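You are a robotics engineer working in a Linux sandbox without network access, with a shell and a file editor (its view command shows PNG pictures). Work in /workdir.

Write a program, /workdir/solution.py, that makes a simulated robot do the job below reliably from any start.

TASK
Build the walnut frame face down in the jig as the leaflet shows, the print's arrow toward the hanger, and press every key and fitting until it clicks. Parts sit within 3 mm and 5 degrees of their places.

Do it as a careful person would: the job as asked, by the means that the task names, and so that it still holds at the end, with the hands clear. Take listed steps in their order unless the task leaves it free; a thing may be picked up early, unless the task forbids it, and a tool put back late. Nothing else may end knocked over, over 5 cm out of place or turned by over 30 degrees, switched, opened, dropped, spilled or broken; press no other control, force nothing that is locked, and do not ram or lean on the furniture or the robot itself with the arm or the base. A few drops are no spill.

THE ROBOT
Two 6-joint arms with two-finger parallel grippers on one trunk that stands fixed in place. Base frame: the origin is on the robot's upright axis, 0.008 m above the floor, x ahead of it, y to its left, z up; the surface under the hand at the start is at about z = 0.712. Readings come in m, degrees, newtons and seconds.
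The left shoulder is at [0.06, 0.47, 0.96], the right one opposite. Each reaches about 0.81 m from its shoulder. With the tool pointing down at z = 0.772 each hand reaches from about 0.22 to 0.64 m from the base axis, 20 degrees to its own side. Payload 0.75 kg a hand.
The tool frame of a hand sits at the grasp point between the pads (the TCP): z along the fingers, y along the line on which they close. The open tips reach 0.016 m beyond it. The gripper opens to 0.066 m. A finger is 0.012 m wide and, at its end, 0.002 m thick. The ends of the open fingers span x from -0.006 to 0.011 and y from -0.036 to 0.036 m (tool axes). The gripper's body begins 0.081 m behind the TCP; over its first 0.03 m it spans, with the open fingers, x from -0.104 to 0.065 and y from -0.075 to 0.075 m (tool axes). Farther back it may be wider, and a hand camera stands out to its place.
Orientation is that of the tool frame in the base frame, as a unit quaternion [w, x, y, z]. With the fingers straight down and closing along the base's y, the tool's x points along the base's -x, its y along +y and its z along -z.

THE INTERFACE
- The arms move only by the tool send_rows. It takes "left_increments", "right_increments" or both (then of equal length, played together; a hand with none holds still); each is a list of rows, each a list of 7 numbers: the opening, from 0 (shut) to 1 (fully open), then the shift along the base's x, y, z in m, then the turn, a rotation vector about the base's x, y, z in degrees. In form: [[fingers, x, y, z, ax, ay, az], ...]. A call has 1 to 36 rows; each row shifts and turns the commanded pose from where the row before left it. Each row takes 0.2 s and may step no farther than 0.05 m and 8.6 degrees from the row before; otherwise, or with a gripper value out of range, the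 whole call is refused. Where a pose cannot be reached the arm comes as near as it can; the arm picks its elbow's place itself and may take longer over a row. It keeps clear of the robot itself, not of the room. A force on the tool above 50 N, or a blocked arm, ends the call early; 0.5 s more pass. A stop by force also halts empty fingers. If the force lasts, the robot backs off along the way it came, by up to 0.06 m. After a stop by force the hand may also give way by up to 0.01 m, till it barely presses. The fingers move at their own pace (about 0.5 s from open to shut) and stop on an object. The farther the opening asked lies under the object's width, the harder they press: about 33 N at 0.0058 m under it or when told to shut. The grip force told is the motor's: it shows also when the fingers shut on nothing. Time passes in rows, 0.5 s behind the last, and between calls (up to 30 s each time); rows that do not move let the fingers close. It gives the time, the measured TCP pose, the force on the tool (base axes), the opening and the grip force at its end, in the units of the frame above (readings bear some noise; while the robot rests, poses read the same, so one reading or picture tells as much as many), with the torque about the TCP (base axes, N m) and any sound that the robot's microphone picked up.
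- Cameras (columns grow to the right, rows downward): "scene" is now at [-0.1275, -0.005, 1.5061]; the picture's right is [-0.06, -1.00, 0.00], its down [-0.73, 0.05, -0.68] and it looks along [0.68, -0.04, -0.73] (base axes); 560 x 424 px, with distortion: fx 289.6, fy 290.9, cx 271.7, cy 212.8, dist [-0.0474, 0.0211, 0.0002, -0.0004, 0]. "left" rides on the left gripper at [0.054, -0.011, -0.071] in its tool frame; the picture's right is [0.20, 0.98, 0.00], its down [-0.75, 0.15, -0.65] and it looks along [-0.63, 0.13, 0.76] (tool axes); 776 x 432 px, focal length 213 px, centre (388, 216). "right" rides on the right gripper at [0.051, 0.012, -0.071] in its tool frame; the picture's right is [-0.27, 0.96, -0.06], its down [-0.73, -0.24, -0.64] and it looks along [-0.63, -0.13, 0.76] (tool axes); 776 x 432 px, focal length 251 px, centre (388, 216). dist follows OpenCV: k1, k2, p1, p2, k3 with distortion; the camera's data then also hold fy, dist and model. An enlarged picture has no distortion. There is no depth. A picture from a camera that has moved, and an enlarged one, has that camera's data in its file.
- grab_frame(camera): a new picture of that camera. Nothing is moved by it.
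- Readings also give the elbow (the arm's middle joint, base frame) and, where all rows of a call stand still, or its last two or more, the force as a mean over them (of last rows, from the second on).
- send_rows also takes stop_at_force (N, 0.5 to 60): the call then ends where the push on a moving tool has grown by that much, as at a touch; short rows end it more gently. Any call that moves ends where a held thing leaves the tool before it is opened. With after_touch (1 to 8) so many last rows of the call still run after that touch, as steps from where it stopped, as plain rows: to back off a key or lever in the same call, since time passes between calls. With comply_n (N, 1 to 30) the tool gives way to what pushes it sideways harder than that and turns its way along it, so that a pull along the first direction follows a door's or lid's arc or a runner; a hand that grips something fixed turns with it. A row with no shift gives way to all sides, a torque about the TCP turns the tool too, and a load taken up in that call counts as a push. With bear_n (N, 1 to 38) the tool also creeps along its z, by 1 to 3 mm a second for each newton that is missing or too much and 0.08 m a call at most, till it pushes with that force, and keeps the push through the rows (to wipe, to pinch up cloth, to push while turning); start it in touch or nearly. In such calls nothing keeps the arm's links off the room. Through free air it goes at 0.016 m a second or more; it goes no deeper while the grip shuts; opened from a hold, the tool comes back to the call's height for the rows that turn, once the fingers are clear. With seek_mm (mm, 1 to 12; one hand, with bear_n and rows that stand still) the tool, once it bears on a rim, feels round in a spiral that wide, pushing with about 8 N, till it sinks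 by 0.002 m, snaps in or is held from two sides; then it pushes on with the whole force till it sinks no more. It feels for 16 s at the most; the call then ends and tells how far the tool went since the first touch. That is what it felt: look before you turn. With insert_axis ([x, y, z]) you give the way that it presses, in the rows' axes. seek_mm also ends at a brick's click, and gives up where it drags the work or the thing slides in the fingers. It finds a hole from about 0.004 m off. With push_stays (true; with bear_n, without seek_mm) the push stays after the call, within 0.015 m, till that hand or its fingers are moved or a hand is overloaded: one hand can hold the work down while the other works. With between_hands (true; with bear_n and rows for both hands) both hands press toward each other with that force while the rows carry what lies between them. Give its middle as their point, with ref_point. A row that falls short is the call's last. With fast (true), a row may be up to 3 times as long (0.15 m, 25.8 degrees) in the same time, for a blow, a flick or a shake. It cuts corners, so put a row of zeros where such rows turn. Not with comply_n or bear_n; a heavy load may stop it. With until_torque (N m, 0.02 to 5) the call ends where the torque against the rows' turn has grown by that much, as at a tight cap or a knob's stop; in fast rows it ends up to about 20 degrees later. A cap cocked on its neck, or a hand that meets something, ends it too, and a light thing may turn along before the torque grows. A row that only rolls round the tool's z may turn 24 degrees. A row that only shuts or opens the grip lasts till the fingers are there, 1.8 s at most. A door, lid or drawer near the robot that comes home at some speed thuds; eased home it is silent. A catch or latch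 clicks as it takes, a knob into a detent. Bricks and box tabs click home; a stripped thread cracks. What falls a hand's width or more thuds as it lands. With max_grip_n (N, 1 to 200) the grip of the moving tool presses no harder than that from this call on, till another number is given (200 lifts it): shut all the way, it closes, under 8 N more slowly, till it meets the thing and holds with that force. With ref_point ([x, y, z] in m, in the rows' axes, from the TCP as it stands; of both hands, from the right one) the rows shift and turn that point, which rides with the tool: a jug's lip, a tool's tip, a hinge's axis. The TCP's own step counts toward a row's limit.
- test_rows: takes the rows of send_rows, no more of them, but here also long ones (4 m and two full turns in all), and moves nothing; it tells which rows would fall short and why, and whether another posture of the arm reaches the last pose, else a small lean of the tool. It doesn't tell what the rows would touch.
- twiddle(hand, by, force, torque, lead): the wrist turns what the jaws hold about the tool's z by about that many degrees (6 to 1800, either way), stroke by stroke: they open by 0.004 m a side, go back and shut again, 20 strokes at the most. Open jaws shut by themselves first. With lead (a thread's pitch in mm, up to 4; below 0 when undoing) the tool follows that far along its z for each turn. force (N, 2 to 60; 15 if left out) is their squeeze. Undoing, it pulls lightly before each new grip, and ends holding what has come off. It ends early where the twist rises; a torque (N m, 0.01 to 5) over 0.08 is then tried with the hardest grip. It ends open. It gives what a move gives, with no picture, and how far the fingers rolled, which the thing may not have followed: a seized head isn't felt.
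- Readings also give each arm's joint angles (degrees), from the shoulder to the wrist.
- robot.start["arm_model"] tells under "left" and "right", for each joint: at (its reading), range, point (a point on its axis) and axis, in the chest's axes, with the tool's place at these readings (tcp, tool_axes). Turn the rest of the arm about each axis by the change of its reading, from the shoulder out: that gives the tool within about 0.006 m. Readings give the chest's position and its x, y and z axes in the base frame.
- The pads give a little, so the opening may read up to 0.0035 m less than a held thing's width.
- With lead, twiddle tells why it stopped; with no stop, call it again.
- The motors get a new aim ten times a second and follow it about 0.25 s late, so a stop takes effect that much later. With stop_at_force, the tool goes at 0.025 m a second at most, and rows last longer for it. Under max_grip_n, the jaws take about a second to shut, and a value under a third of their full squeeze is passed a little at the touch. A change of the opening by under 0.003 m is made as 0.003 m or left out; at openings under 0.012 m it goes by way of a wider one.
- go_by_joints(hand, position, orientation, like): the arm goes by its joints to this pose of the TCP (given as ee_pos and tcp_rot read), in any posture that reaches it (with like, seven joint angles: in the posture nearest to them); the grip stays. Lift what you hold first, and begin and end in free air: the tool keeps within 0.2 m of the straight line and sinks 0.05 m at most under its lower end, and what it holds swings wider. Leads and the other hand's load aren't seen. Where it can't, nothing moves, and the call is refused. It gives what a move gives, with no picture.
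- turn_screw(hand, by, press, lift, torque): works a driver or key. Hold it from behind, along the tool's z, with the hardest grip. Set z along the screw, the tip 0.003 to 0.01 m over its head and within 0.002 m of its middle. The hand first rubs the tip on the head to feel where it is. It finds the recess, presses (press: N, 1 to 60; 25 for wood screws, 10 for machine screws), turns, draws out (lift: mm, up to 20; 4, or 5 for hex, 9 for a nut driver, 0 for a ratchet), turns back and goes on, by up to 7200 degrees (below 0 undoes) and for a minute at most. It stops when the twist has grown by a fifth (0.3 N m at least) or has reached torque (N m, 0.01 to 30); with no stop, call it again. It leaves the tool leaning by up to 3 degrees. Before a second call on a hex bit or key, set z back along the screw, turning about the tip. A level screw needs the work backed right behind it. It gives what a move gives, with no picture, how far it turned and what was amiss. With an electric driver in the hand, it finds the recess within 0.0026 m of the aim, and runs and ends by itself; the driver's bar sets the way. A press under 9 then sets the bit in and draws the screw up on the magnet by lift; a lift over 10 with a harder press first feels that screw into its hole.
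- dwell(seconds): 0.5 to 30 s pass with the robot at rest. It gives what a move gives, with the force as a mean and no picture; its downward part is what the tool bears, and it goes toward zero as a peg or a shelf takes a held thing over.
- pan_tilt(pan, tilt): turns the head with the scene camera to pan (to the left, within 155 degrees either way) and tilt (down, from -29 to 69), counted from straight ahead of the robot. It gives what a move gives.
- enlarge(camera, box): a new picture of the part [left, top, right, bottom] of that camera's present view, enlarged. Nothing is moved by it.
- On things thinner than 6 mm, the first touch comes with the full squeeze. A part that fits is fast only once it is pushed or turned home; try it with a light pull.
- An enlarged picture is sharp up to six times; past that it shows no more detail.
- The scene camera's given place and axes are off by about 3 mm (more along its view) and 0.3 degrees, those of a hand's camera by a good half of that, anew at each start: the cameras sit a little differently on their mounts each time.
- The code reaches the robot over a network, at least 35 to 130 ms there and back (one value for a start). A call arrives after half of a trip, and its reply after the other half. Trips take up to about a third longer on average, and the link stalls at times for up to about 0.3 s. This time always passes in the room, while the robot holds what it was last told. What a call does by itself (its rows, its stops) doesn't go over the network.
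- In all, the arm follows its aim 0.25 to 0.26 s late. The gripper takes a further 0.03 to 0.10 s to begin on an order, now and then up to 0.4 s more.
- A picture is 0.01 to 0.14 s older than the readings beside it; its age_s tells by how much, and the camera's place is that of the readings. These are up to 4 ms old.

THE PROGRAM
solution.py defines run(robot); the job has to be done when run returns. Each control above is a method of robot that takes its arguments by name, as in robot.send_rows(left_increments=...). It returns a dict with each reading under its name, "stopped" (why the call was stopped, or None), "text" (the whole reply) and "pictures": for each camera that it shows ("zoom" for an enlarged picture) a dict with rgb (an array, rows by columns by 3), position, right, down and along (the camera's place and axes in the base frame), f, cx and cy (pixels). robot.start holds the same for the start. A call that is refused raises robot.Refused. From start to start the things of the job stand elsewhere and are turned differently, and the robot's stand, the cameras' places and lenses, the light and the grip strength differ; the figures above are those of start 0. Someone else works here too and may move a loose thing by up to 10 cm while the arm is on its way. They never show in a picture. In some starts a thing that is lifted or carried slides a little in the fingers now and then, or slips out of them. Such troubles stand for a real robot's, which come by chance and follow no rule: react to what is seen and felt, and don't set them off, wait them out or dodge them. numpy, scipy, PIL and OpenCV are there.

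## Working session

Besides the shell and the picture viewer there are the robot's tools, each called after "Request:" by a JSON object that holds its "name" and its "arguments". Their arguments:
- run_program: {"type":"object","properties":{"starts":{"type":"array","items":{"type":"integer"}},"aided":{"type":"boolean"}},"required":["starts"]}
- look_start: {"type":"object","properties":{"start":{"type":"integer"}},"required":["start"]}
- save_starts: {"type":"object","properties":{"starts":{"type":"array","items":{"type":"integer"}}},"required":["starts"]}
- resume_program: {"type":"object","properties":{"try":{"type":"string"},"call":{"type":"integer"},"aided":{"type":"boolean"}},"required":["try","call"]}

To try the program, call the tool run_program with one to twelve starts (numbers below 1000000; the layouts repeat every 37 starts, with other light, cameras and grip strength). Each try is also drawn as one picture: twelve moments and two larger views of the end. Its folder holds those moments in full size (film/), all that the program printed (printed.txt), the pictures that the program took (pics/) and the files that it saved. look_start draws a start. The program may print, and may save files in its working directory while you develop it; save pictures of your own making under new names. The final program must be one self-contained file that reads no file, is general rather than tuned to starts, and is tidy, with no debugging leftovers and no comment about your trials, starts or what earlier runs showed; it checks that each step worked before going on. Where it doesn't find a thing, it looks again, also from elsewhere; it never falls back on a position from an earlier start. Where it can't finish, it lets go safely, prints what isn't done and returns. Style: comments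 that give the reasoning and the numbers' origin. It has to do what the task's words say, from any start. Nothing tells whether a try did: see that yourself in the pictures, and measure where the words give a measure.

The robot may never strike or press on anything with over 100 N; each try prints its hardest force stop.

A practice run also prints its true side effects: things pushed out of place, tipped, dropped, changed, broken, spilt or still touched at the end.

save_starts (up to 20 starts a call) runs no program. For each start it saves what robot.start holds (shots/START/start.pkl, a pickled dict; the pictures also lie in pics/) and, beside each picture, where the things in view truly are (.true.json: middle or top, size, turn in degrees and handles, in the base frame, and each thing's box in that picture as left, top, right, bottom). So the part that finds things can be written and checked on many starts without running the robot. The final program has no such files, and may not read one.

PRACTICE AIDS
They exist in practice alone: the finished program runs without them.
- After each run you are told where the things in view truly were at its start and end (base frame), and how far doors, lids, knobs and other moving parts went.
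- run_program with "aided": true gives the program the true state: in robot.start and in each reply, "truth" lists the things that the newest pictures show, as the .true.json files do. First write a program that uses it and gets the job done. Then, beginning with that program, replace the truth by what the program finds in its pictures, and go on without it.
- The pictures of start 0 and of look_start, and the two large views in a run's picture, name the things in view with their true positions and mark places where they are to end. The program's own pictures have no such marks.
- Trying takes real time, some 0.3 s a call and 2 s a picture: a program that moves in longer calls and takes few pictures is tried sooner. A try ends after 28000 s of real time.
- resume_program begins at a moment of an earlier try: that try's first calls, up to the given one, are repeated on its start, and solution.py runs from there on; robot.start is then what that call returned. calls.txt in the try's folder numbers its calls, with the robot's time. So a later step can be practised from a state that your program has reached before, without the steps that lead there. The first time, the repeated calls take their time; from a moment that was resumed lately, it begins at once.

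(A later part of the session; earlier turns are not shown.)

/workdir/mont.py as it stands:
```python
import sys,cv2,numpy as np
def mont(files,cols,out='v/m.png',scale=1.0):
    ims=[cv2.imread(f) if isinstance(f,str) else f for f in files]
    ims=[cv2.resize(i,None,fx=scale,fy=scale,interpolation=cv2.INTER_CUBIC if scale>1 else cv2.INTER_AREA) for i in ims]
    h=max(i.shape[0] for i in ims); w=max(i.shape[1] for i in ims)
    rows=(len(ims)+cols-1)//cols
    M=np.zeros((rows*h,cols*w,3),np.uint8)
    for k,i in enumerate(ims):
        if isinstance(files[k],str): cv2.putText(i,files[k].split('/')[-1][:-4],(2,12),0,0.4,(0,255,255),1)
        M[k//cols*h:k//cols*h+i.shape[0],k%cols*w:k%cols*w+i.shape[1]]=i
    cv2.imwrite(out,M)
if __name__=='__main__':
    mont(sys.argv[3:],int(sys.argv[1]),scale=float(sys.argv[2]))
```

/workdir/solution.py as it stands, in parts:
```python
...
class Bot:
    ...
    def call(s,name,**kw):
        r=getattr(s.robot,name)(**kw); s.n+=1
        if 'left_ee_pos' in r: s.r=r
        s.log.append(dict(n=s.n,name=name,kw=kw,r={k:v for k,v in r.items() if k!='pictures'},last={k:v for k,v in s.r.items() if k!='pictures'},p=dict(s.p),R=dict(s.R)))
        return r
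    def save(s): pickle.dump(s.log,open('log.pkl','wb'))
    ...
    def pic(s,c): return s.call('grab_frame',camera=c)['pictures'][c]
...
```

```bash
cd /workdir; D=$(ls -d runs/* | tail -1); ls $D $D/pics; cat $D/printed.txt
```

```text
runs/003_start0:
calls.txt
film
film.png
log.pkl
pics
printed.txt
solution.py

runs/003_start0/pics:
000_left.json
000_left.png
000_right.json
000_right.png
000_scene.json
000_scene.png
064_left.json
064_left.png
067_left.json
067_left.png
069_left.json
069_left.png
071_left.json
071_left.png
072_zoom.json
072_zoom.png
073_zoom.json
073_zoom.png
076_left.json
076_left.png
077_zoom.json
077_zoom.png
081_right.json
081_right.png
083_right.json
083_right.png
086_right.json
086_right.png
2  t 3.7 pos [418.    2.7 823.7] err [-2.   2.7  3.7] [-0.1  0.2  0. ] F [-6.7, 9.5, 0.1] g 0.066 0.0 q [52.5, 60.6, 0.0, 35.5, 0.2, 83.9, 52.4]
3 still t 4.5 pos [419.    1.4 822.9] err [-1.   1.4  2.9] [-0.3  0.1  0. ] F [-0.6, -0.6, 1.2] g 0.066 0.0 q [52.5, 60.9, 0.0, 35.0, 0.3, 83.9, 52.4]
4 still t 5.4 pos [419.    1.4 822.9] err [-1.   1.4  2.9] [-0.3  0.1  0. ] F [0.0, 0.9, 0.3] g 0.066 0.1 q [52.5, 60.9, 0.0, 35.0, 0.3, 83.9, 52.4]
5 still t 6.3 pos [419.    1.4 822.9] err [-1.   1.4  2.9] [-0.3  0.1  0. ] F [-0.6, 0.3, 1.5] g 0.066 0.0 q [52.5, 60.9, 0.0, 35.0, 0.3, 83.9, 52.4]
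6 dwell t 10.0 pos [419.    1.4 822.9] err [-1.   1.4  2.9] [-0.3  0.1  0. ] F [-0.3, 0.4, 0.5] g 0.066 0.0 q [52.5, 60.9, 0.0, 35.0, 0.3, 83.9, 52.4]
7 0+1 t 10.8 pos [419.    1.5 822.9] err [-2.   1.5  2.9] [-0.3  0.1  0. ] F [-4.0, 4.6, 0.2] g 0.066 0.0 q [52.5, 60.9, 0.0, 35.0, 0.3, 83.9, 52.4]
8 0+1 t 11.7 pos [419.9   1.6 822.5] err [-2.1  1.6  2.5] [-0.3  0.   0. ] F [-7.2, 9.7, -0.4] g 0.066 0.1 q [52.4, 61.1, 0.0, 34.8, 0.3, 83.9, 52.4]
9 0+1 t 12.6 pos [419.9   1.7 822.5] err [-3.1  1.7  2.5] [-0.3  0.   0. ] F [-6.4, 9.0, -0.6] g 0.066 0.1 q [52.4, 61.1, 0.0, 34.8, 0.3, 83.9, 52.4]
10 0+1 t 13.5 pos [420.7   1.4 823.3] err [-3.3  1.4  3.3] [-0.5  0.   0.1] F [-7.1, 9.3, -0.1] g 0.066 0.0 q [52.3, 61.3, 0.0, 34.3, 0.3, 84.2, 52.3]
11 0+1 t 14.4 pos [421.7   1.3 822.8] err [-3.3  1.3  2.8] [-0.5  0.   0.1] F [-7.6, 10.2, 0.4] g 0.066 0.0 q [52.3, 61.6, 0.0, 33.6, 0.3, 84.4, 52.3]
12 0+1 t 15.3 pos [422.8   1.9 822.6] err [-3.2  1.9  2.6] [-0.5  0.   0.1] F [-8.8, 10.6, -0.1] g 0.066 0.1 q [52.1, 61.7, 0.0, 33.5, 0.3, 84.5, 52.1]
13 0+1 t 16.2 pos [423.7   1.7 822.4] err [-3.3  1.7  2.4] [-0.5  0.   0. ] F [-8.2, 9.3, -1.0] g 0.066 0.1 q [52.1, 62.2, 0.0, 32.7, 0.3, 84.9, 52.1]
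14 0+1 t 17.1 pos [424.4   1.5 822.4] err [-3.6  1.5  2.4] [-0.3  0.   0. ] F [-8.7, 9.9, -0.1] g 0.066 0.1 q [52.0, 62.6, 0.0, 31.7, 0.3, 85.4, 52.0]
15 0-1 t 17.9 pos [424.4   1.5 822.4] err [-2.6  1.5  2.4] [-0.3  0.   0. ] F [-0.3, 0.1, 0.8] g 0.066 0.2 q [52.0, 62.6, 0.0, 31.7, 0.3, 85.4, 52.0]
16 0-1 t 18.8 pos [424.2   1.7 820.9] err [-1.8  1.7  0.9] [-0.2  0.1  0. ] F [3.2, -4.0, 2.0] g 0.066 0.0 q [52.0, 62.7, 0.0, 32.0, 0.3, 85.3, 52.0]
17 0-1 t 19.9 pos [423.1   3.6 815.5] err [-1.9  3.6 -4.5] [0.1 0.5 0. ] F [5.4, -6.0, 1.1] g 0.066 0.0 q [52.0, 62.7, 0.0, 33.0, 0.3, 84.7, 52.0]
18 0-1 t 20.7 pos [422.4   4.2 813.1] err [-1.6  4.2 -6.9] [0.2 0.5 0. ] F [5.8, -7.3, 0.4] g 0.066 0.0 q [52.0, 62.7, 0.0, 33.4, 0.3, 84.5, 52.0]
19 0-1 t 21.7 pos [421.6   4.3 811.8] err [-1.4  4.3 -8.2] [0.3 0.6 0. ] F [5.5, -8.1, 0.0] g 0.066 0.1 q [52.1, 62.7, 0.0, 33.7, 0.3, 84.3, 52.0]
20 0-1 t 22.6 pos [419.9   5.1 809.1] err [ -2.1   5.1 -10.9] [ 0.7  0.8 -0.1] F [6.9, -8.9, -0.7] g 0.066 0.1 q [52.2, 62.7, 0.0, 34.2, 0.3, 84.2, 52.0]
21 0-1 t 23.5 pos [417.7   6.3 804. ] err [ -3.3   6.3 -16. ] [ 1.   1.1 -0.1] F [8.3, -9.7, -2.4] g 0.066 0.2 q [52.3, 62.7, 0.0, 35.2, 0.3, 83.6, 52.1]
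22 0-1 t 24.4 pos [417.1   6.4 802.5] err [ -2.9   6.4 -17.5] [1.1 1.  0. ] F [8.5, -9.5, -1.1] g 0.066 0.1 q [52.3, 62.7, 0.0, 35.5, 0.3, 83.4, 52.2]
23 1+1 t 25.3 pos [416.2   7.9 800.8] err [ -3.8   6.9 -19.2] [1.3 1.1 0. ] F [8.6, -11.0, -2.0] g 0.066 0.1 q [52.3, 62.2, 0.0, 36.9, 0.3, 82.7, 52.2]
24 1+1 t 26.3 pos [415.4   8.6 801.6] err [ -4.6   6.6 -18.4] [1.3 1.1 0. ] F [7.3, -9.9, -0.7] g 0.066 0.0 q [52.3, 61.7, 0.0, 37.7, 0.3, 82.4, 52.2]
25 1+1 t 27.2 pos [415.2   9.  801.1] err [ -4.8   6.  -18.9] [1.4 1.3 0. ] F [8.1, -11.3, -1.6] g 0.066 0.0 q [52.3, 61.6, 0.0, 37.9, 0.3, 82.3, 52.2]
26 1+1 t 28.1 pos [415.2   9.  801.1] err [ -4.8   5.  -18.9] [1.4 1.3 0. ] F [6.3, -7.7, -1.4] g 0.066 0.0 q [52.3, 61.6, 0.0, 37.9, 0.3, 82.3, 52.2]
27 1+1 t 28.9 pos [414.4   9.9 801.7] err [ -5.6   4.9 -18.3] [1.1 1.3 0. ] F [8.4, -10.3, -1.1] g 0.066 0.1 q [52.3, 61.1, 0.0, 38.8, 0.3, 81.9, 52.2]
28 1+1 t 29.8 pos [414.5  10.3 801.1] err [ -5.5   4.3 -18.9] [1.1 1.3 0. ] F [8.1, -10.2, -2.2] g 0.066 0.1 q [52.3, 60.9, 0.0, 39.2, 0.3, 81.6, 52.2]
29 1+1 t 30.6 pos [413.5  12.1 802.8] err [ -6.5   5.1 -17.2] [1.1 1.3 0. ] F [8.2, -10.6, -1.5] g 0.066 0.1 q [52.3, 60.0, 0.0, 40.7, 0.3, 80.9, 52.2]
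30 1+1 t 31.5 pos [414.3  13.4 801.7] err [ -5.7   5.4 -18.3] [1.1 1.3 0.1] F [7.8, -11.6, -1.9] g 0.066 0.1 q [52.1, 60.0, 0.0, 41.0, 0.3, 80.7, 52.1]
31 1-1 t 32.4 pos [414.1  13.7 801.8] err [ -5.9   6.7 -18.2] [1.1 1.3 0.1] F [-0.5, 2.6, -2.4] g 0.066 0.1 q [52.1, 59.9, 0.0, 41.3, 0.3, 80.7, 52.1]
32 1-1 t 33.2 pos [415.   12.7 803.8] err [ -5.    6.7 -16.2] [1.1 1.1 0.1] F [-3.0, 3.3, -1.9] g 0.066 0.1 q [52.1, 59.8, 0.0, 40.8, 0.3, 80.9, 52.1]
33 1-1 t 34.1 pos [415.7  11.6 806.7] err [ -4.3   6.6 -13.3] [0.8 0.9 0.1] F [-3.5, 4.6, -1.6] g 0.066 0.1 q [52.1, 59.8, 0.0, 40.3, 0.3, 81.1, 52.1]
34 1-1 t 35.0 pos [417.4   9.5 812.9] err [-2.6  5.5 -7.1] [0.5 0.6 0.1] F [-5.5, 5.8, -1.0] g 0.066 0.0 q [52.1, 59.8, 0.0, 39.2, 0.3, 81.7, 52.1]
35 1-1 t 35.8 pos [417.3   9.5 812.9] err [-2.7  6.5 -7.1] [0.5 0.6 0.1] F [-4.2, 5.8, -1.6] g 0.066 0.0 q [52.1, 59.8, 0.0, 39.2, 0.3, 81.7, 52.1]
36 1-1 t 36.7 pos [418.7   6.1 819.9] err [-1.3  4.1 -0.1] [-0.1  0.2  0. ] F [-6.2, 9.2, -0.6] g 0.066 0.0 q [52.2, 59.8, 0.0, 37.9, 0.3, 82.4, 52.1]
37 1-1 t 37.6 pos [418.3   5.7 820. ] err [-1.7  4.7  0. ] [-0.1  0.2 -0.1] F [-5.0, 8.1, 0.5] g 0.066 0.1 q [52.3, 59.8, 0.0, 37.8, 0.3, 82.4, 52.1]
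38 1-1 t 38.5 pos [419.5   4.2 823.4] err [-0.5  4.2  3.4] [-0.5  0.  -0.1] F [-7.5, 10.1, -0.2] g 0.066 0.1 q [52.3, 59.9, 0.0, 37.0, 0.3, 82.8, 52.1]
39 2+1 t 39.4 pos [419.7   3.9 824.2] err [-0.3  3.9  3.2] [-0.5  0.  -0.1] F [-7.1, 9.9, 0.0] g 0.066 0.2 q [52.3, 60.0, 0.0, 36.6, 0.3, 83.1, 52.1]
40 2+1 t 40.3 pos [419.7   3.8 824.9] err [-0.3  3.8  2.9] [-0.5  0.  -0.1] F [-7.9, 10.1, -0.5] g 0.066 0.0 q [52.3, 60.1, 0.0, 36.3, 0.3, 83.4, 52.1]
41 2+1 t 41.2 pos [419.7   3.6 825.3] err [-0.3  3.6  2.3] [-0.3  0.  -0.1] F [-6.9, 8.8, -0.3] g 0.066 0.1 q [52.3, 60.2, 0.0, 36.1, 0.3, 83.5, 52.1]
42 2+1 t 42.0 pos [419.4   3.2 826.6] err [-0.6  3.2  2.6] [-0.3  0.  -0.1] F [-7.5, 9.4, 0.3] g 0.066 0.2 q [52.3, 60.2, 0.0, 35.8, 0.3, 83.8, 52.2]
43 2+1 t 42.9 pos [419.4   3.2 827.6] err [-0.6  3.2  2.6] [-0.5  0.  -0.1] F [-7.4, 10.1, -0.4] g 0.066 0.1 q [52.3, 60.2, 0.0, 35.5, 0.3, 84.0, 52.2]
44 2+1 t 43.8 pos [419.4   3.2 827.4] err [-0.6  3.2  1.4] [-0.3  0.  -0.1] F [2.4, -4.2, 1.5] g 0.066 0.1 q [52.3, 60.2, 0.0, 35.5, 0.3, 84.0, 52.2]
45 2+1 t 44.8 pos [419.1   3.6 827.4] err [-0.9  3.6  0.4] [-0.2  0.1 -0.1] F [-6.2, 7.2, -1.2] g 0.066 0.1 q [52.3, 60.2, 0.0, 35.5, 0.3, 84.1, 52.2]
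46 2+1 t 45.6 pos [419.1   3.6 827.9] err [-0.9  3.6 -0.1] [-0.2  0.1 -0.1] F [2.5, -1.2, 1.5] g 0.066 0.0 q [52.3, 60.2, 0.0, 35.4, 0.3, 84.3, 52.2]
47 2-1 t 46.5 pos [419.1   3.6 827.9] err [-0.9  3.6  0.9] [-0.2  0.1 -0.1] F [2.3, -2.7, 1.0] g 0.066 0.1 q [52.3, 60.2, 0.0, 35.4, 0.3, 84.3, 52.2]
48 2-1 t 47.3 pos [419.1   3.6 827.9] err [-0.9  3.6  1.9] [-0.2  0.1 -0.1] F [-4.9, 6.2, -0.7] g 0.066 0.1 q [52.3, 60.2, 0.0, 35.5, 0.3, 84.3, 52.2]
49 2-1 t 48.2 pos [419.1   3.6 827.9] err [-0.9  3.6  2.9] [-0.2  0.1 -0.1] F [-5.0, 4.9, 1.0] g 0.066 0.1 q [52.3, 60.2, 0.0, 35.4, 0.3, 84.3, 52.2]
50 2-1 t 49.1 pos [419.    2.7 827.2] err [-1.   2.7  3.2] [-0.5  0.  -0.1] F [2.6, -3.6, 1.6] g 0.066 0.0 q [52.4, 60.2, 0.0, 35.6, 0.3, 83.9, 52.3]
51 2-1 t 49.9 pos [419.1   2.6 826.3] err [-0.9  2.6  3.3] [-0.5  0.  -0.1] F [2.6, -3.7, 0.7] g 0.066 0.1 q [52.4, 60.2, 0.0, 35.7, 0.3, 83.8, 52.3]
52 2-1 t 50.8 pos [419.    2.6 826.1] err [-1.   2.6  4.1] [-0.5  0.  -0.1] F [-1.6, 2.2, 0.4] g 0.066 0.1 q [52.4, 60.2, 0.0, 35.7, 0.3, 83.7, 52.3]
53 2-1 t 51.7 pos [419.3   2.3 826.1] err [-0.7  2.3  5.1] [-0.5 -0.1 -0.1] F [-1.1, 0.3, 1.9] g 0.066 0.1 q [52.4, 60.2, 0.0, 35.7, 0.3, 83.6, 52.3]
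54 2-1 t 52.5 pos [419.7   1.6 825.9] err [-0.3  1.6  5.9] [-0.6 -0.2 -0.1] F [3.0, -3.1, 1.5] g 0.066 0.0 q [52.4, 60.2, 0.0, 35.8, 0.3, 83.4, 52.3]
real 26.138203144073486
56  t 54.2 pos [419.7   1.6 825.8] err [-0.3  1.6  5.8] [-0.6 -0.2 -0.1] F [-0.7, 1.6, 1.1] g 0.0331 0.0 q [52.4, 60.2, 0.0, 35.8, 0.3, 83.4, 52.3]
58  t 55.8 pos [419.7   1.6 825.8] err [-0.3  1.6  5.8] [-0.6 -0.2 -0.1] F [-1.8, 1.4, 1.1] g 0.013 0.1 q [52.4, 60.2, 0.0, 35.8, 0.3, 83.4, 52.3]
60  t 57.5 pos [419.7   1.6 825.8] err [-0.3  1.6  5.8] [-0.6 -0.2 -0.1] F [-0.9, 1.4, 0.6] g 0.0 25.6 q [52.4, 60.2, 0.0, 35.8, 0.3, 83.4, 52.3]
2.98 times; it has an f, cx and cy of its own {'position': array([ 0.3651, -0.0084,  0.8969]), 'right': array([-0.1968,  0.9804, -0.0076]), 'down': array([0.7461, 0.1548, 0.6476]), 'along': array([ 0.6361,  0.1217, -0.7619]), 'f': 634.8, 'cx': 388.0, 'cy': 216.0, 'age_s': 0.028, 'rgb': (432, 776, 3)}
64  t 61.0 pos [417.3   1.6 822.6] err [-2.7  1.6  2.6] [-0.1  2.   0.3] F [-7.9, 8.9, 0.3] g 0.0658 0.0 q [52.1, 63.0, 0.0, 31.1, 1.6, 87.3, -37.7]
68  t 67.9 pos [ 495.4 -500.7  947. ] err [-4.6 -0.7 -3. ] [ 0.8  0.8 -0.6] F [-6.5, -0.4, -1.6] g 0.066 0.0 q [-4.4, 18.3, 0.0, 87.1, 0.8, 75.6, -74.1]
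70  t 70.1 pos [ 597.9 -353.6  975.7] err [-2.1 -3.6 -4.3] [ 0.7  0.9 -0.1] F [-11.7, -2.7, -2.4] g 0.066 0.1 q [11.9, 45.9, 0.0, 34.7, 0.9, 100.1, -27.9]
72  t 73.5 pos [ 553.8 -176.6  948. ] err [  3.8 -26.6  -2. ] [-0.8  0.  13.8] F [-5.3, -2.0, 0.5] g 0.066 0.2 q [31.0, 58.9, 0.0, 14.9, -0.8, 106.6, 86.9]
real 41.60879826545715
```

```bash
cd /workdir; P=runs/003_start0/pics; python3 mont.py 2 1.0 $P/064_left.png $P/067_left.png $P/069_left.png $P/071_left.png $P/072_zoom.png $P/076_left.png $P/073_zoom.png $P/077_zoom.png;  cp v/m.png v/a.png; python3 mont.py 2 1.0 $P/081_right.png $P/083_right.png $P/086_right.png
```

```text
(no output)
```

View /workdir/v/a.png

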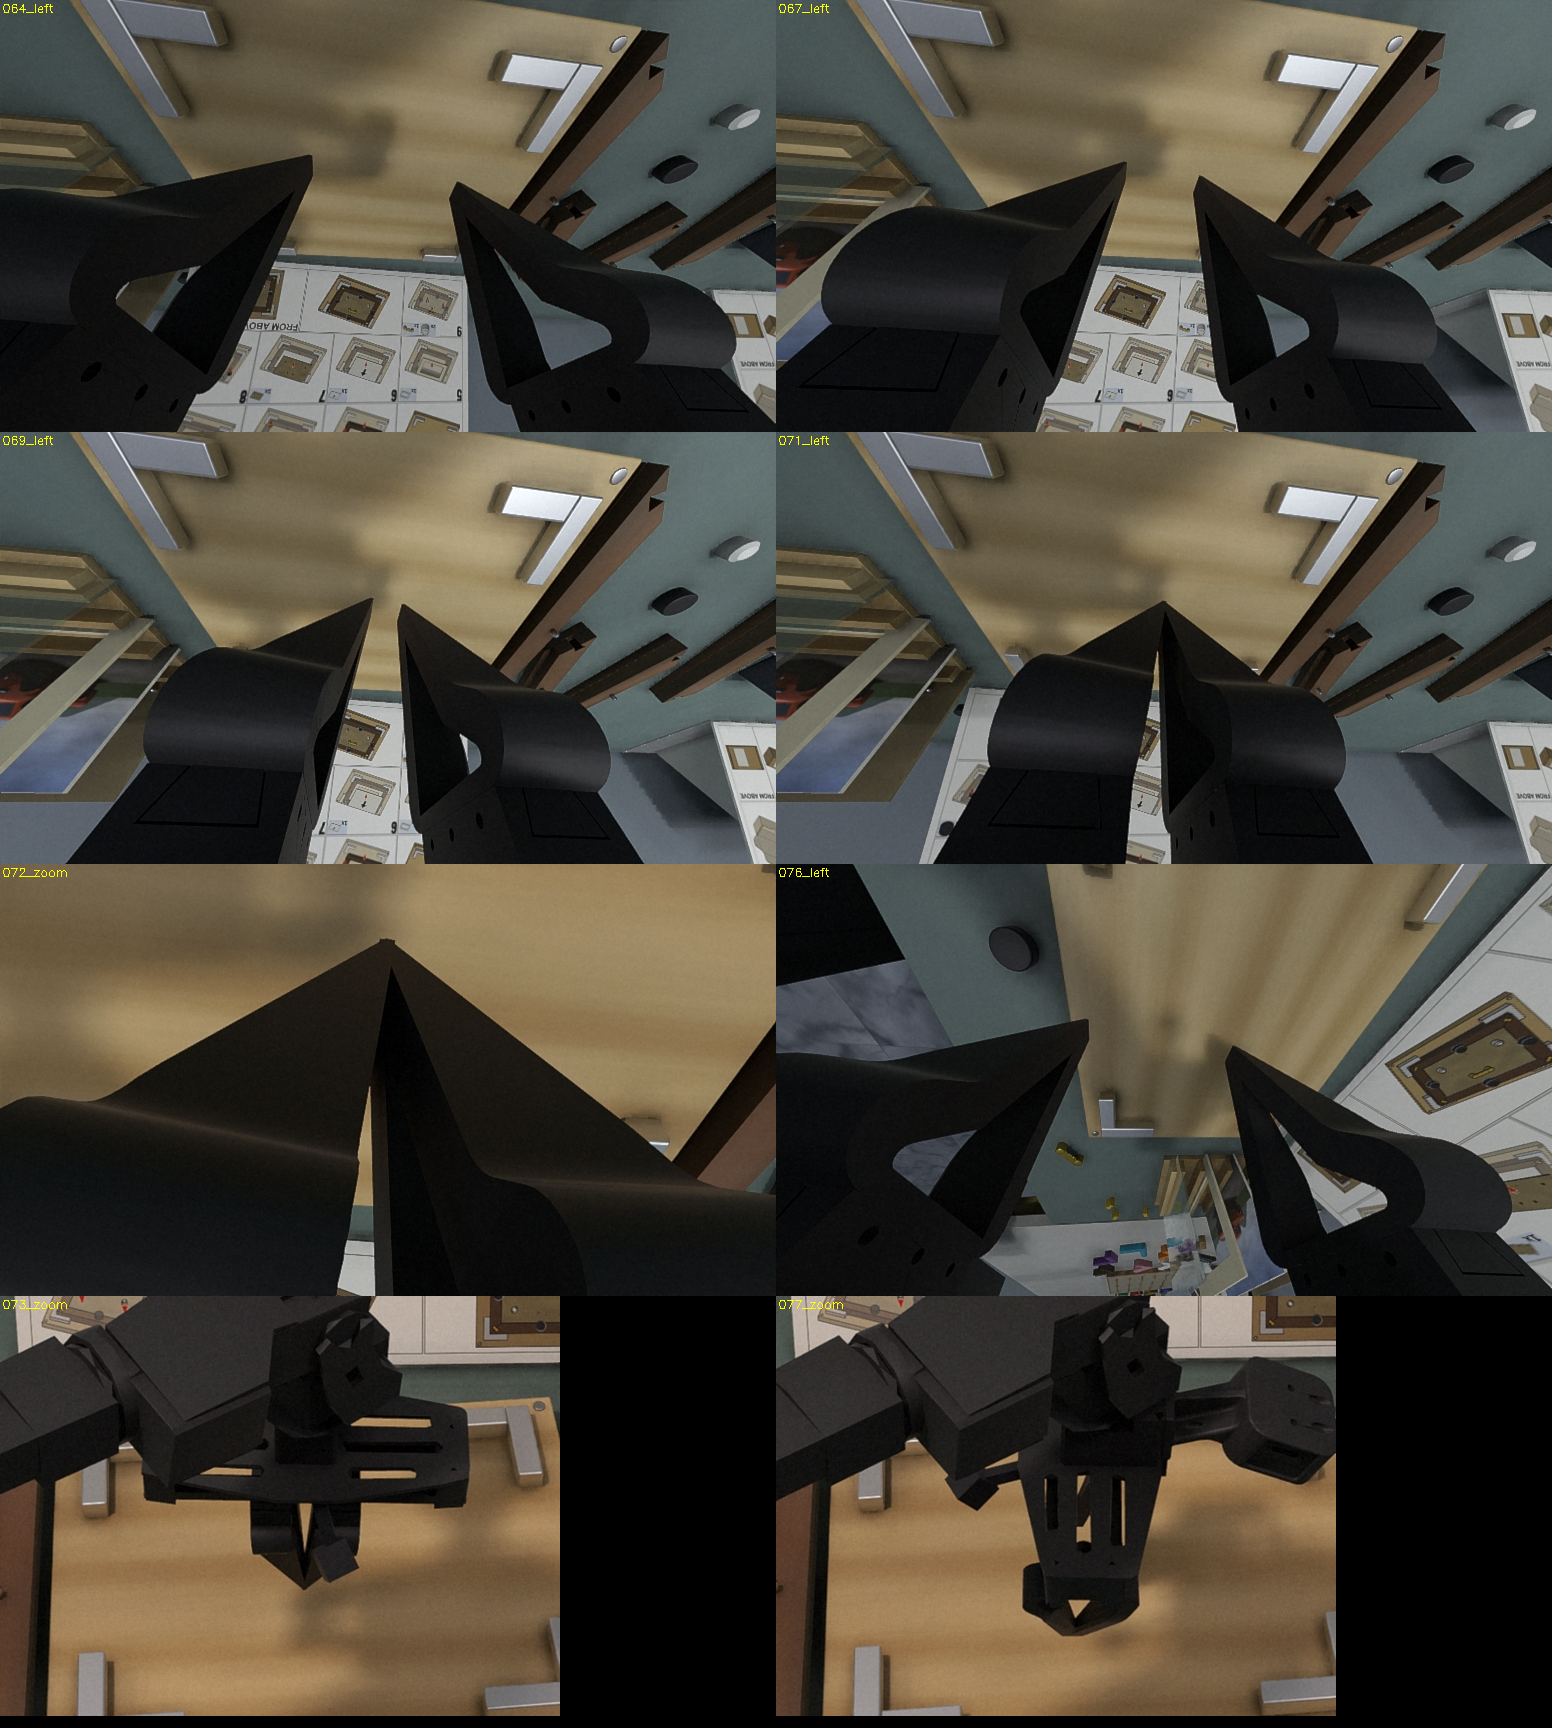

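View /workdir/v/m.png

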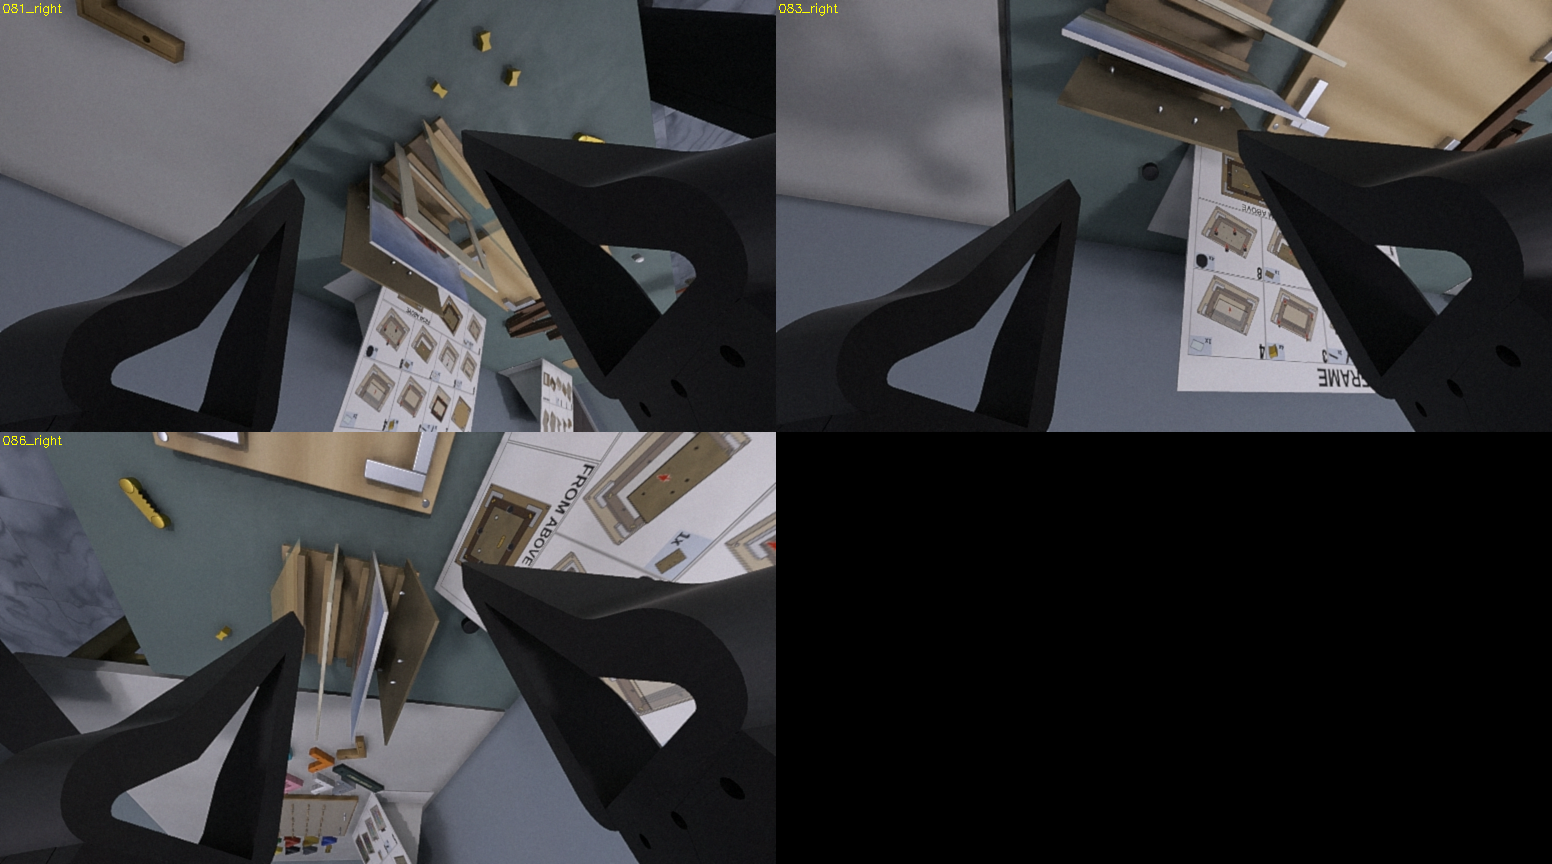

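```bash
cd /workdir
cat > exp/kin.py <<'EOF'
class Kin:
    def __init__(s,start,h):
        m=start['arm_model'][h]; k=[0,1,3,4,5,6]
        A=np.array(start['chest axes']).T; o=np.array(start['chest position'])
        s.at=np.radians(np.array(m['at'])[k]); s.rng=np.radians(np.array(m['range'])[k])
        s.pt=np.array(m['point'])[k]@A.T+o; ax=np.array(m['axis'])[k]@A.T; s.ax=ax/np.linalg.norm(ax,axis=1)[:,None]
        s.p0=A@np.array(m['tcp'])+o; s.R0=Rot.from_matrix(A@np.array(m['tool_axes']).T).as_matrix()
    def fk(s,q,jac=False):
        R=np.eye(3); t=np.zeros(3); P=[];W=[]
        for i in range(6):
            P.append(R@s.pt[i]+t); W.append(R@s.ax[i])
            r=cv2.Rodrigues(s.ax[i]*(q[i]-s.at[i]))[0]
            t=t+R@(s.pt[i]-r@s.pt[i]); R=R@r
        p=R@s.p0+t
        if jac:
            P=np.array(P);W=np.array(W)
            return p,R@s.R0,np.vstack([np.cross(W,p-P).T,W.T])
        return p,R@s.R0
    def ik(s,p,R,q):
        q=np.array(q)
        for i in range(60):
            a,B,J=s.fk(q,True); e=np.r_[p-a,Rot.from_matrix(R@B.T).as_rotvec()]
            if np.abs(e).max()<1e-7: break
            d=np.linalg.solve(J.T@J+1e-6*np.eye(6),J.T@e); q=q+d*min(1,0.3/np.abs(d).max())
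        return q
def qread(r,h): return np.radians(np.array(r[h+'_joint angles'])[[0,1,3,4,5,6]])
EOF
cat exp/base.py exp/kin.py > exp/lib.py
python3 -c "
import sys; sys.path.insert(0,'exp')
from lib import *
np.set_printoptions(precision=2,suppress=True,linewidth=200)
st=pickle.load(open('shots/0/start.pkl','rb')); K=Kin(st,'left')
L=pickle.load(open('runs/003_start0/log.pkl','rb'))
E=[];T=[]
for l in L[1:54]:
    r=l['r']; q=qread(r,'left'); p,R,J=K.fk(q,True)
    qc=K.ik(l['p']['left'],l['R']['left'],q)
    tau=-J.T@np.r_[r['left_force'],r['left_ft_torque']]
    print(l['n'],(p-r['left_ee_pos'])*1e3,np.degrees(qc-q),tau); E.append(qc-q);T.append(tau)
E=np.array(E);T=np.array(T)
for j in range(6): print(j,np.polyfit(E[:,j],T[:,j],1))
"
```

```text
2 [-0.14 -0.29 -0.07] [ 0.03  1.77 -2.8  -0.16  1.06  0.08] [ 0.27 -1.43 -2.57  0.1  -2.23 -0.  ]
3 [-0.62 -0.23  0.25] [ 0.03  1.47 -2.3  -0.26  1.06  0.08] [-0.47  0.6   0.26 -0.17 -0.1  -0.03]
4 [-0.62 -0.23  0.25] [ 0.03  1.47 -2.3  -0.26  1.06  0.08] [ 0.3  -0.04 -0.19  0.1  -0.26  0.02]
5 [-0.62 -0.23  0.25] [ 0.03  1.47 -2.3  -0.26  1.06  0.08] [-0.21  0.66  0.17 -0.09 -0.26  0.04]
6 [-0.62 -0.23  0.25] [ 0.03  1.47 -2.3  -0.26  1.06  0.08] [ 0.    0.12 -0.07  0.01 -0.21 -0.  ]
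7 [-0.62 -0.33  0.25] [-0.04  1.78 -2.92 -0.26  1.37  0.  ] [-0.23 -0.67 -1.3  -0.1  -1.17 -0.  ]
8 [-0.5  -0.06 -0.36] [-0.02  1.91 -3.37 -0.26  1.69 -0.07] [ 0.18 -1.77 -2.77  0.03 -2.28 -0.06]
9 [-0.5  -0.16 -0.36] [-0.1   2.24 -4.04 -0.26  2.02 -0.15] [ 0.23 -1.77 -2.61  0.08 -2.1   0.01]
10 [-0.19  0.39 -0.62] [-0.07  2.39 -4.23 -0.26  2.07 -0.13] [ 0.08 -1.5  -2.55 -0.01 -2.18 -0.05]
11 [-0.36 -0.6   0.44] [-0.15  2.45 -4.25 -0.26  2.22 -0.2 ] [ 0.19 -1.34 -2.6   0.07 -2.38 -0.07]
12 [0.06 0.22 0.13] [-0.02  2.73 -4.9  -0.26  2.5  -0.08] [-0.27 -1.82 -3.02 -0.1  -2.62 -0.  ]
13 [-0.49 -0.03 -0.66] [-0.1   2.63 -4.88 -0.26  2.49 -0.15] [-0.46 -2.19 -2.97 -0.15 -2.36 -0.  ]
14 [ 0.36 -0.14  0.42] [-0.08  2.64 -4.71 -0.26  2.4  -0.13] [-0.47 -1.74 -2.83 -0.14 -2.51  0.01]
15 [ 0.36 -0.14  0.42] [-0.    2.23 -3.88 -0.26  1.99 -0.05] [-0.06  0.32  0.06 -0.08 -0.17 -0.04]
16 [-0.09  0.5  -0.68] [ 0.08  1.73 -3.4  -0.26  1.7   0.02] [0.02 1.76 1.6  0.01 0.88 0.02]
17 [-0.14  0.07 -0.49] [ 0.15  1.35 -3.65 -0.26  1.92  0.1 ] [ 0.35  1.67  2.02  0.11  1.46 -0.01]
18 [ 0.    0.19 -0.17] [ 0.23  0.99 -3.33 -0.26  1.77  0.17] [ 0.01  1.48  2.15 -0.01  1.74  0.04]
19 [-0.33 -0.13 -0.43] [ 0.2   0.64 -2.94 -0.26  1.62  0.25] [-0.42  1.33  2.16 -0.11  1.84  0.05]
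20 [-0.48 -0.22 -0.3 ] [ 0.18  0.31 -2.77 -0.26  1.39  0.33] [0.01 1.17 2.32 0.02 2.13 0.  ]
21 [-0.36 -0.41 -0.36] [ 0.16 -0.02 -3.12 -0.26  1.67  0.3 ] [0.38 0.46 2.25 0.12 2.44 0.  ]
22 [-0.11 -0.06 -0.41] [ 0.23 -0.33 -2.8  -0.26  1.56  0.28] [0.55 1.25 2.65 0.17 2.43 0.  ]
23 [-0.52  0.14 -0.79] [ 0.17 -0.23 -3.41 -0.26  1.87  0.22] [ 0.05  0.94  2.75 -0.03  2.68  0.01]
24 [-0.35  0.25 -0.58] [ 0.11 -0.12 -3.45 -0.26  1.8   0.16] [-0.14  1.42  2.73 -0.09  2.33 -0.01]
25 [-0.3   0.04 -0.09] [ 0.06 -0.39 -2.91 -0.26  1.53  0.1 ] [-0.29  1.17  2.89 -0.09  2.68  0.01]
26 [-0.3   0.04 -0.09] [-0.   -0.75 -2.2  -0.26  1.18  0.04] [ 0.19  0.73  2.04  0.04  1.96 -0.02]
27 [-0.2   0.06 -0.21] [-0.06 -0.6  -2.4  -0.26  1.24 -0.02] [0.21 1.35 2.91 0.05 2.55 0.  ]
28 [-0.4  -0.22  0.37] [-0.12 -0.74 -2.13 -0.26  1.2  -0.08] [ 0.14  0.64  2.5   0.    2.47 -0.03]
29 [-0.45 -0.65  0.13] [-0.18 -0.17 -2.97 -0.26  1.58 -0.14] [ 0.05  1.15  2.9  -0.04  2.6  -0.03]
30 [-0.05 -0.21 -0.3 ] [-0.04 -0.5  -2.63 -0.26  1.46 -0.1 ] [-0.54  0.98  2.9  -0.2   2.66 -0.01]
31 [-0.5   0.34 -0.9 ] [ 0.02 -0.07 -3.57 -0.26  1.78 -0.04] [ 0.68 -1.6  -1.14  0.23 -0.3   0.01]
32 [-0.29 -0.09  0.65] [ 0.08  0.36 -3.73 -0.26  1.9   0.02] [-0.17 -1.69 -1.59 -0.11 -0.78 -0.03]
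33 [-0.06 -0.19  0.3 ] [ 0.14  0.7  -3.9  -0.26  2.04  0.08] [ 0.   -1.67 -1.78 -0.01 -1.01  0.03]
34 [-0.11 -0.22 -0.25] [ 0.2   1.05 -3.5  -0.26  1.78  0.14] [-0.44 -1.6  -2.1  -0.16 -1.43 -0.02]
35 [-0.01 -0.22 -0.25] [ 0.26  1.41 -4.21 -0.26  2.13  0.2 ] [ 0.18 -1.86 -2.11  0.04 -1.3  -0.04]
36 [-0.33  0.13 -0.53] [ 0.21  1.78 -3.65 -0.26  1.8   0.26] [ 0.4  -1.78 -2.7   0.14 -2.08  0.02]
37 [-0.48 -0.43 -0.11] [ 0.17  2.17 -4.31 -0.26  2.17  0.32] [ 0.55 -0.92 -2.01  0.18 -1.78  0.03]
38 [-0.65 -0.26 -0.38] [ 0.23  2.47 -4.3  -0.26  2.16  0.38] [ 0.1  -1.71 -2.9   0.02 -2.39  0.03]
39 [-0.64 -0.24 -0.13] [ 0.23  2.32 -4.   -0.26  2.01  0.38] [ 0.23 -1.51 -2.71  0.12 -2.29  0.02]
40 [-0.67 -0.1  -0.29] [ 0.23  2.18 -3.81 -0.26  1.86  0.38] [-0.09 -1.89 -3.   -0.05 -2.43  0.03]
41 [-0.53 -0.08 -0.68] [ 0.23  2.04 -3.71 -0.26  1.91  0.38] [-0.04 -1.56 -2.56 -0.05 -2.11 -0.02]
42 [-0.13  0.19 -0.42] [ 0.23  2.   -3.53 -0.26  1.76  0.28] [-0.08 -1.31 -2.57 -0.05 -2.29 -0.04]
43 [ 0.18 -0.21  0.15] [ 0.23  1.96 -3.34 -0.26  1.71  0.28] [ 0.16 -1.77 -2.87  0.09 -2.38  0.02]
44 [ 0.18 -0.21  0.35] [ 0.23  1.92 -3.45 -0.26  1.87  0.28] [-0.38  1.4   1.44 -0.15  0.85 -0.01]
45 [ 0.27 -0.34  0.35] [ 0.23  1.88 -3.57 -0.26  1.92  0.28] [-0.31 -1.81 -2.39 -0.1  -1.75  0.01]
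46 [ 0.08 -0.1   0.37] [ 0.23  1.84 -3.59 -0.26  1.88  0.28] [ 0.74  1.1   0.9   0.23  0.38 -0.01]
47 [ 0.08 -0.1   0.37] [ 0.23  1.88 -3.47 -0.26  1.72  0.28] [0.06 1.01 1.06 0.01 0.66 0.04]
48 [-0.16  0.21 -0.16] [ 0.23  1.92 -3.45 -0.26  1.57  0.28] [-0.07 -1.42 -1.98 -0.05 -1.54  0.01]
49 [ 0.08 -0.1   0.37] [ 0.23  1.96 -3.24 -0.26  1.41  0.28] [-0.57 -0.37 -1.33 -0.22 -1.43 -0.  ]
50 [-0.27 -0.3   0.03] [ 0.13  2.   -3.33 -0.26  1.66  0.18] [-0.05  1.41  1.38 -0.06  0.76 -0.03]
51 [-0.4  -0.16  0.41] [ 0.13  2.04 -3.31 -0.26  1.61  0.18] [-0.11  0.91  1.15 -0.06  0.8   0.  ]
52 [-0.09 -0.43  0.61] [ 0.13  2.08 -3.21 -0.26  1.56  0.18] [-0.01 -0.21 -0.59  0.03 -0.62  0.05]
53 [-0.17 -0.41  0.61] [ 0.13  2.12 -3.1  -0.26  1.51  0.18] [-0.39  0.87  0.23 -0.16 -0.3  -0.02]
54 [-0.39  0.06  0.29] [ 0.13  2.17 -3.1  -0.26  1.56  0.18] [0.27 1.29 1.27 0.06 0.69 0.02]
0 [11.9  -0.01]
1 [-35.18   0.61]
2 [114.85   6.51]
3 [64.42  0.28]
4 [-131.      3.69]
5 [ 3.9  -0.01]
```

```bash
cd /workdir; cat > exp/e2.py <<'EOF'
def run(robot):
    b=Bot(robot); s=robot.start
    pickle.dump({k:v for k,v in s.items() if k!='pictures'},open('start.pkl','wb'))
    L=np.array([0.22,0.60,1.0])-s['left_ee_pos']; R=np.array([0.22,-0.60,1.0])-s['right_ee_pos']
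    n=16
    b.call('send_rows',left_increments=[[1,*(L/n),0,0,0]]*n,right_increments=[[1,*(R/n),0,0,0]]*n)
    b.call('pan_tilt',pan=0,tilt=52)
    p=b.pic('scene')
    for v in (-0.12,0.14):
        for u in (-0.51,-0.17,0.17,0.51):
            w=0.2*p['f']; h=0.15*p['f']; c=(p['cx']+u*p['f'],p['cy']+v*p['f'])
            b.call('enlarge',camera='scene',box=[int(c[0]-w),int(c[1]-h),int(c[0]+w),int(c[1]+h)])
    b.save()
EOF
cat exp/lib.py exp/e2.py > solution.py
```

```text
(no output)
```

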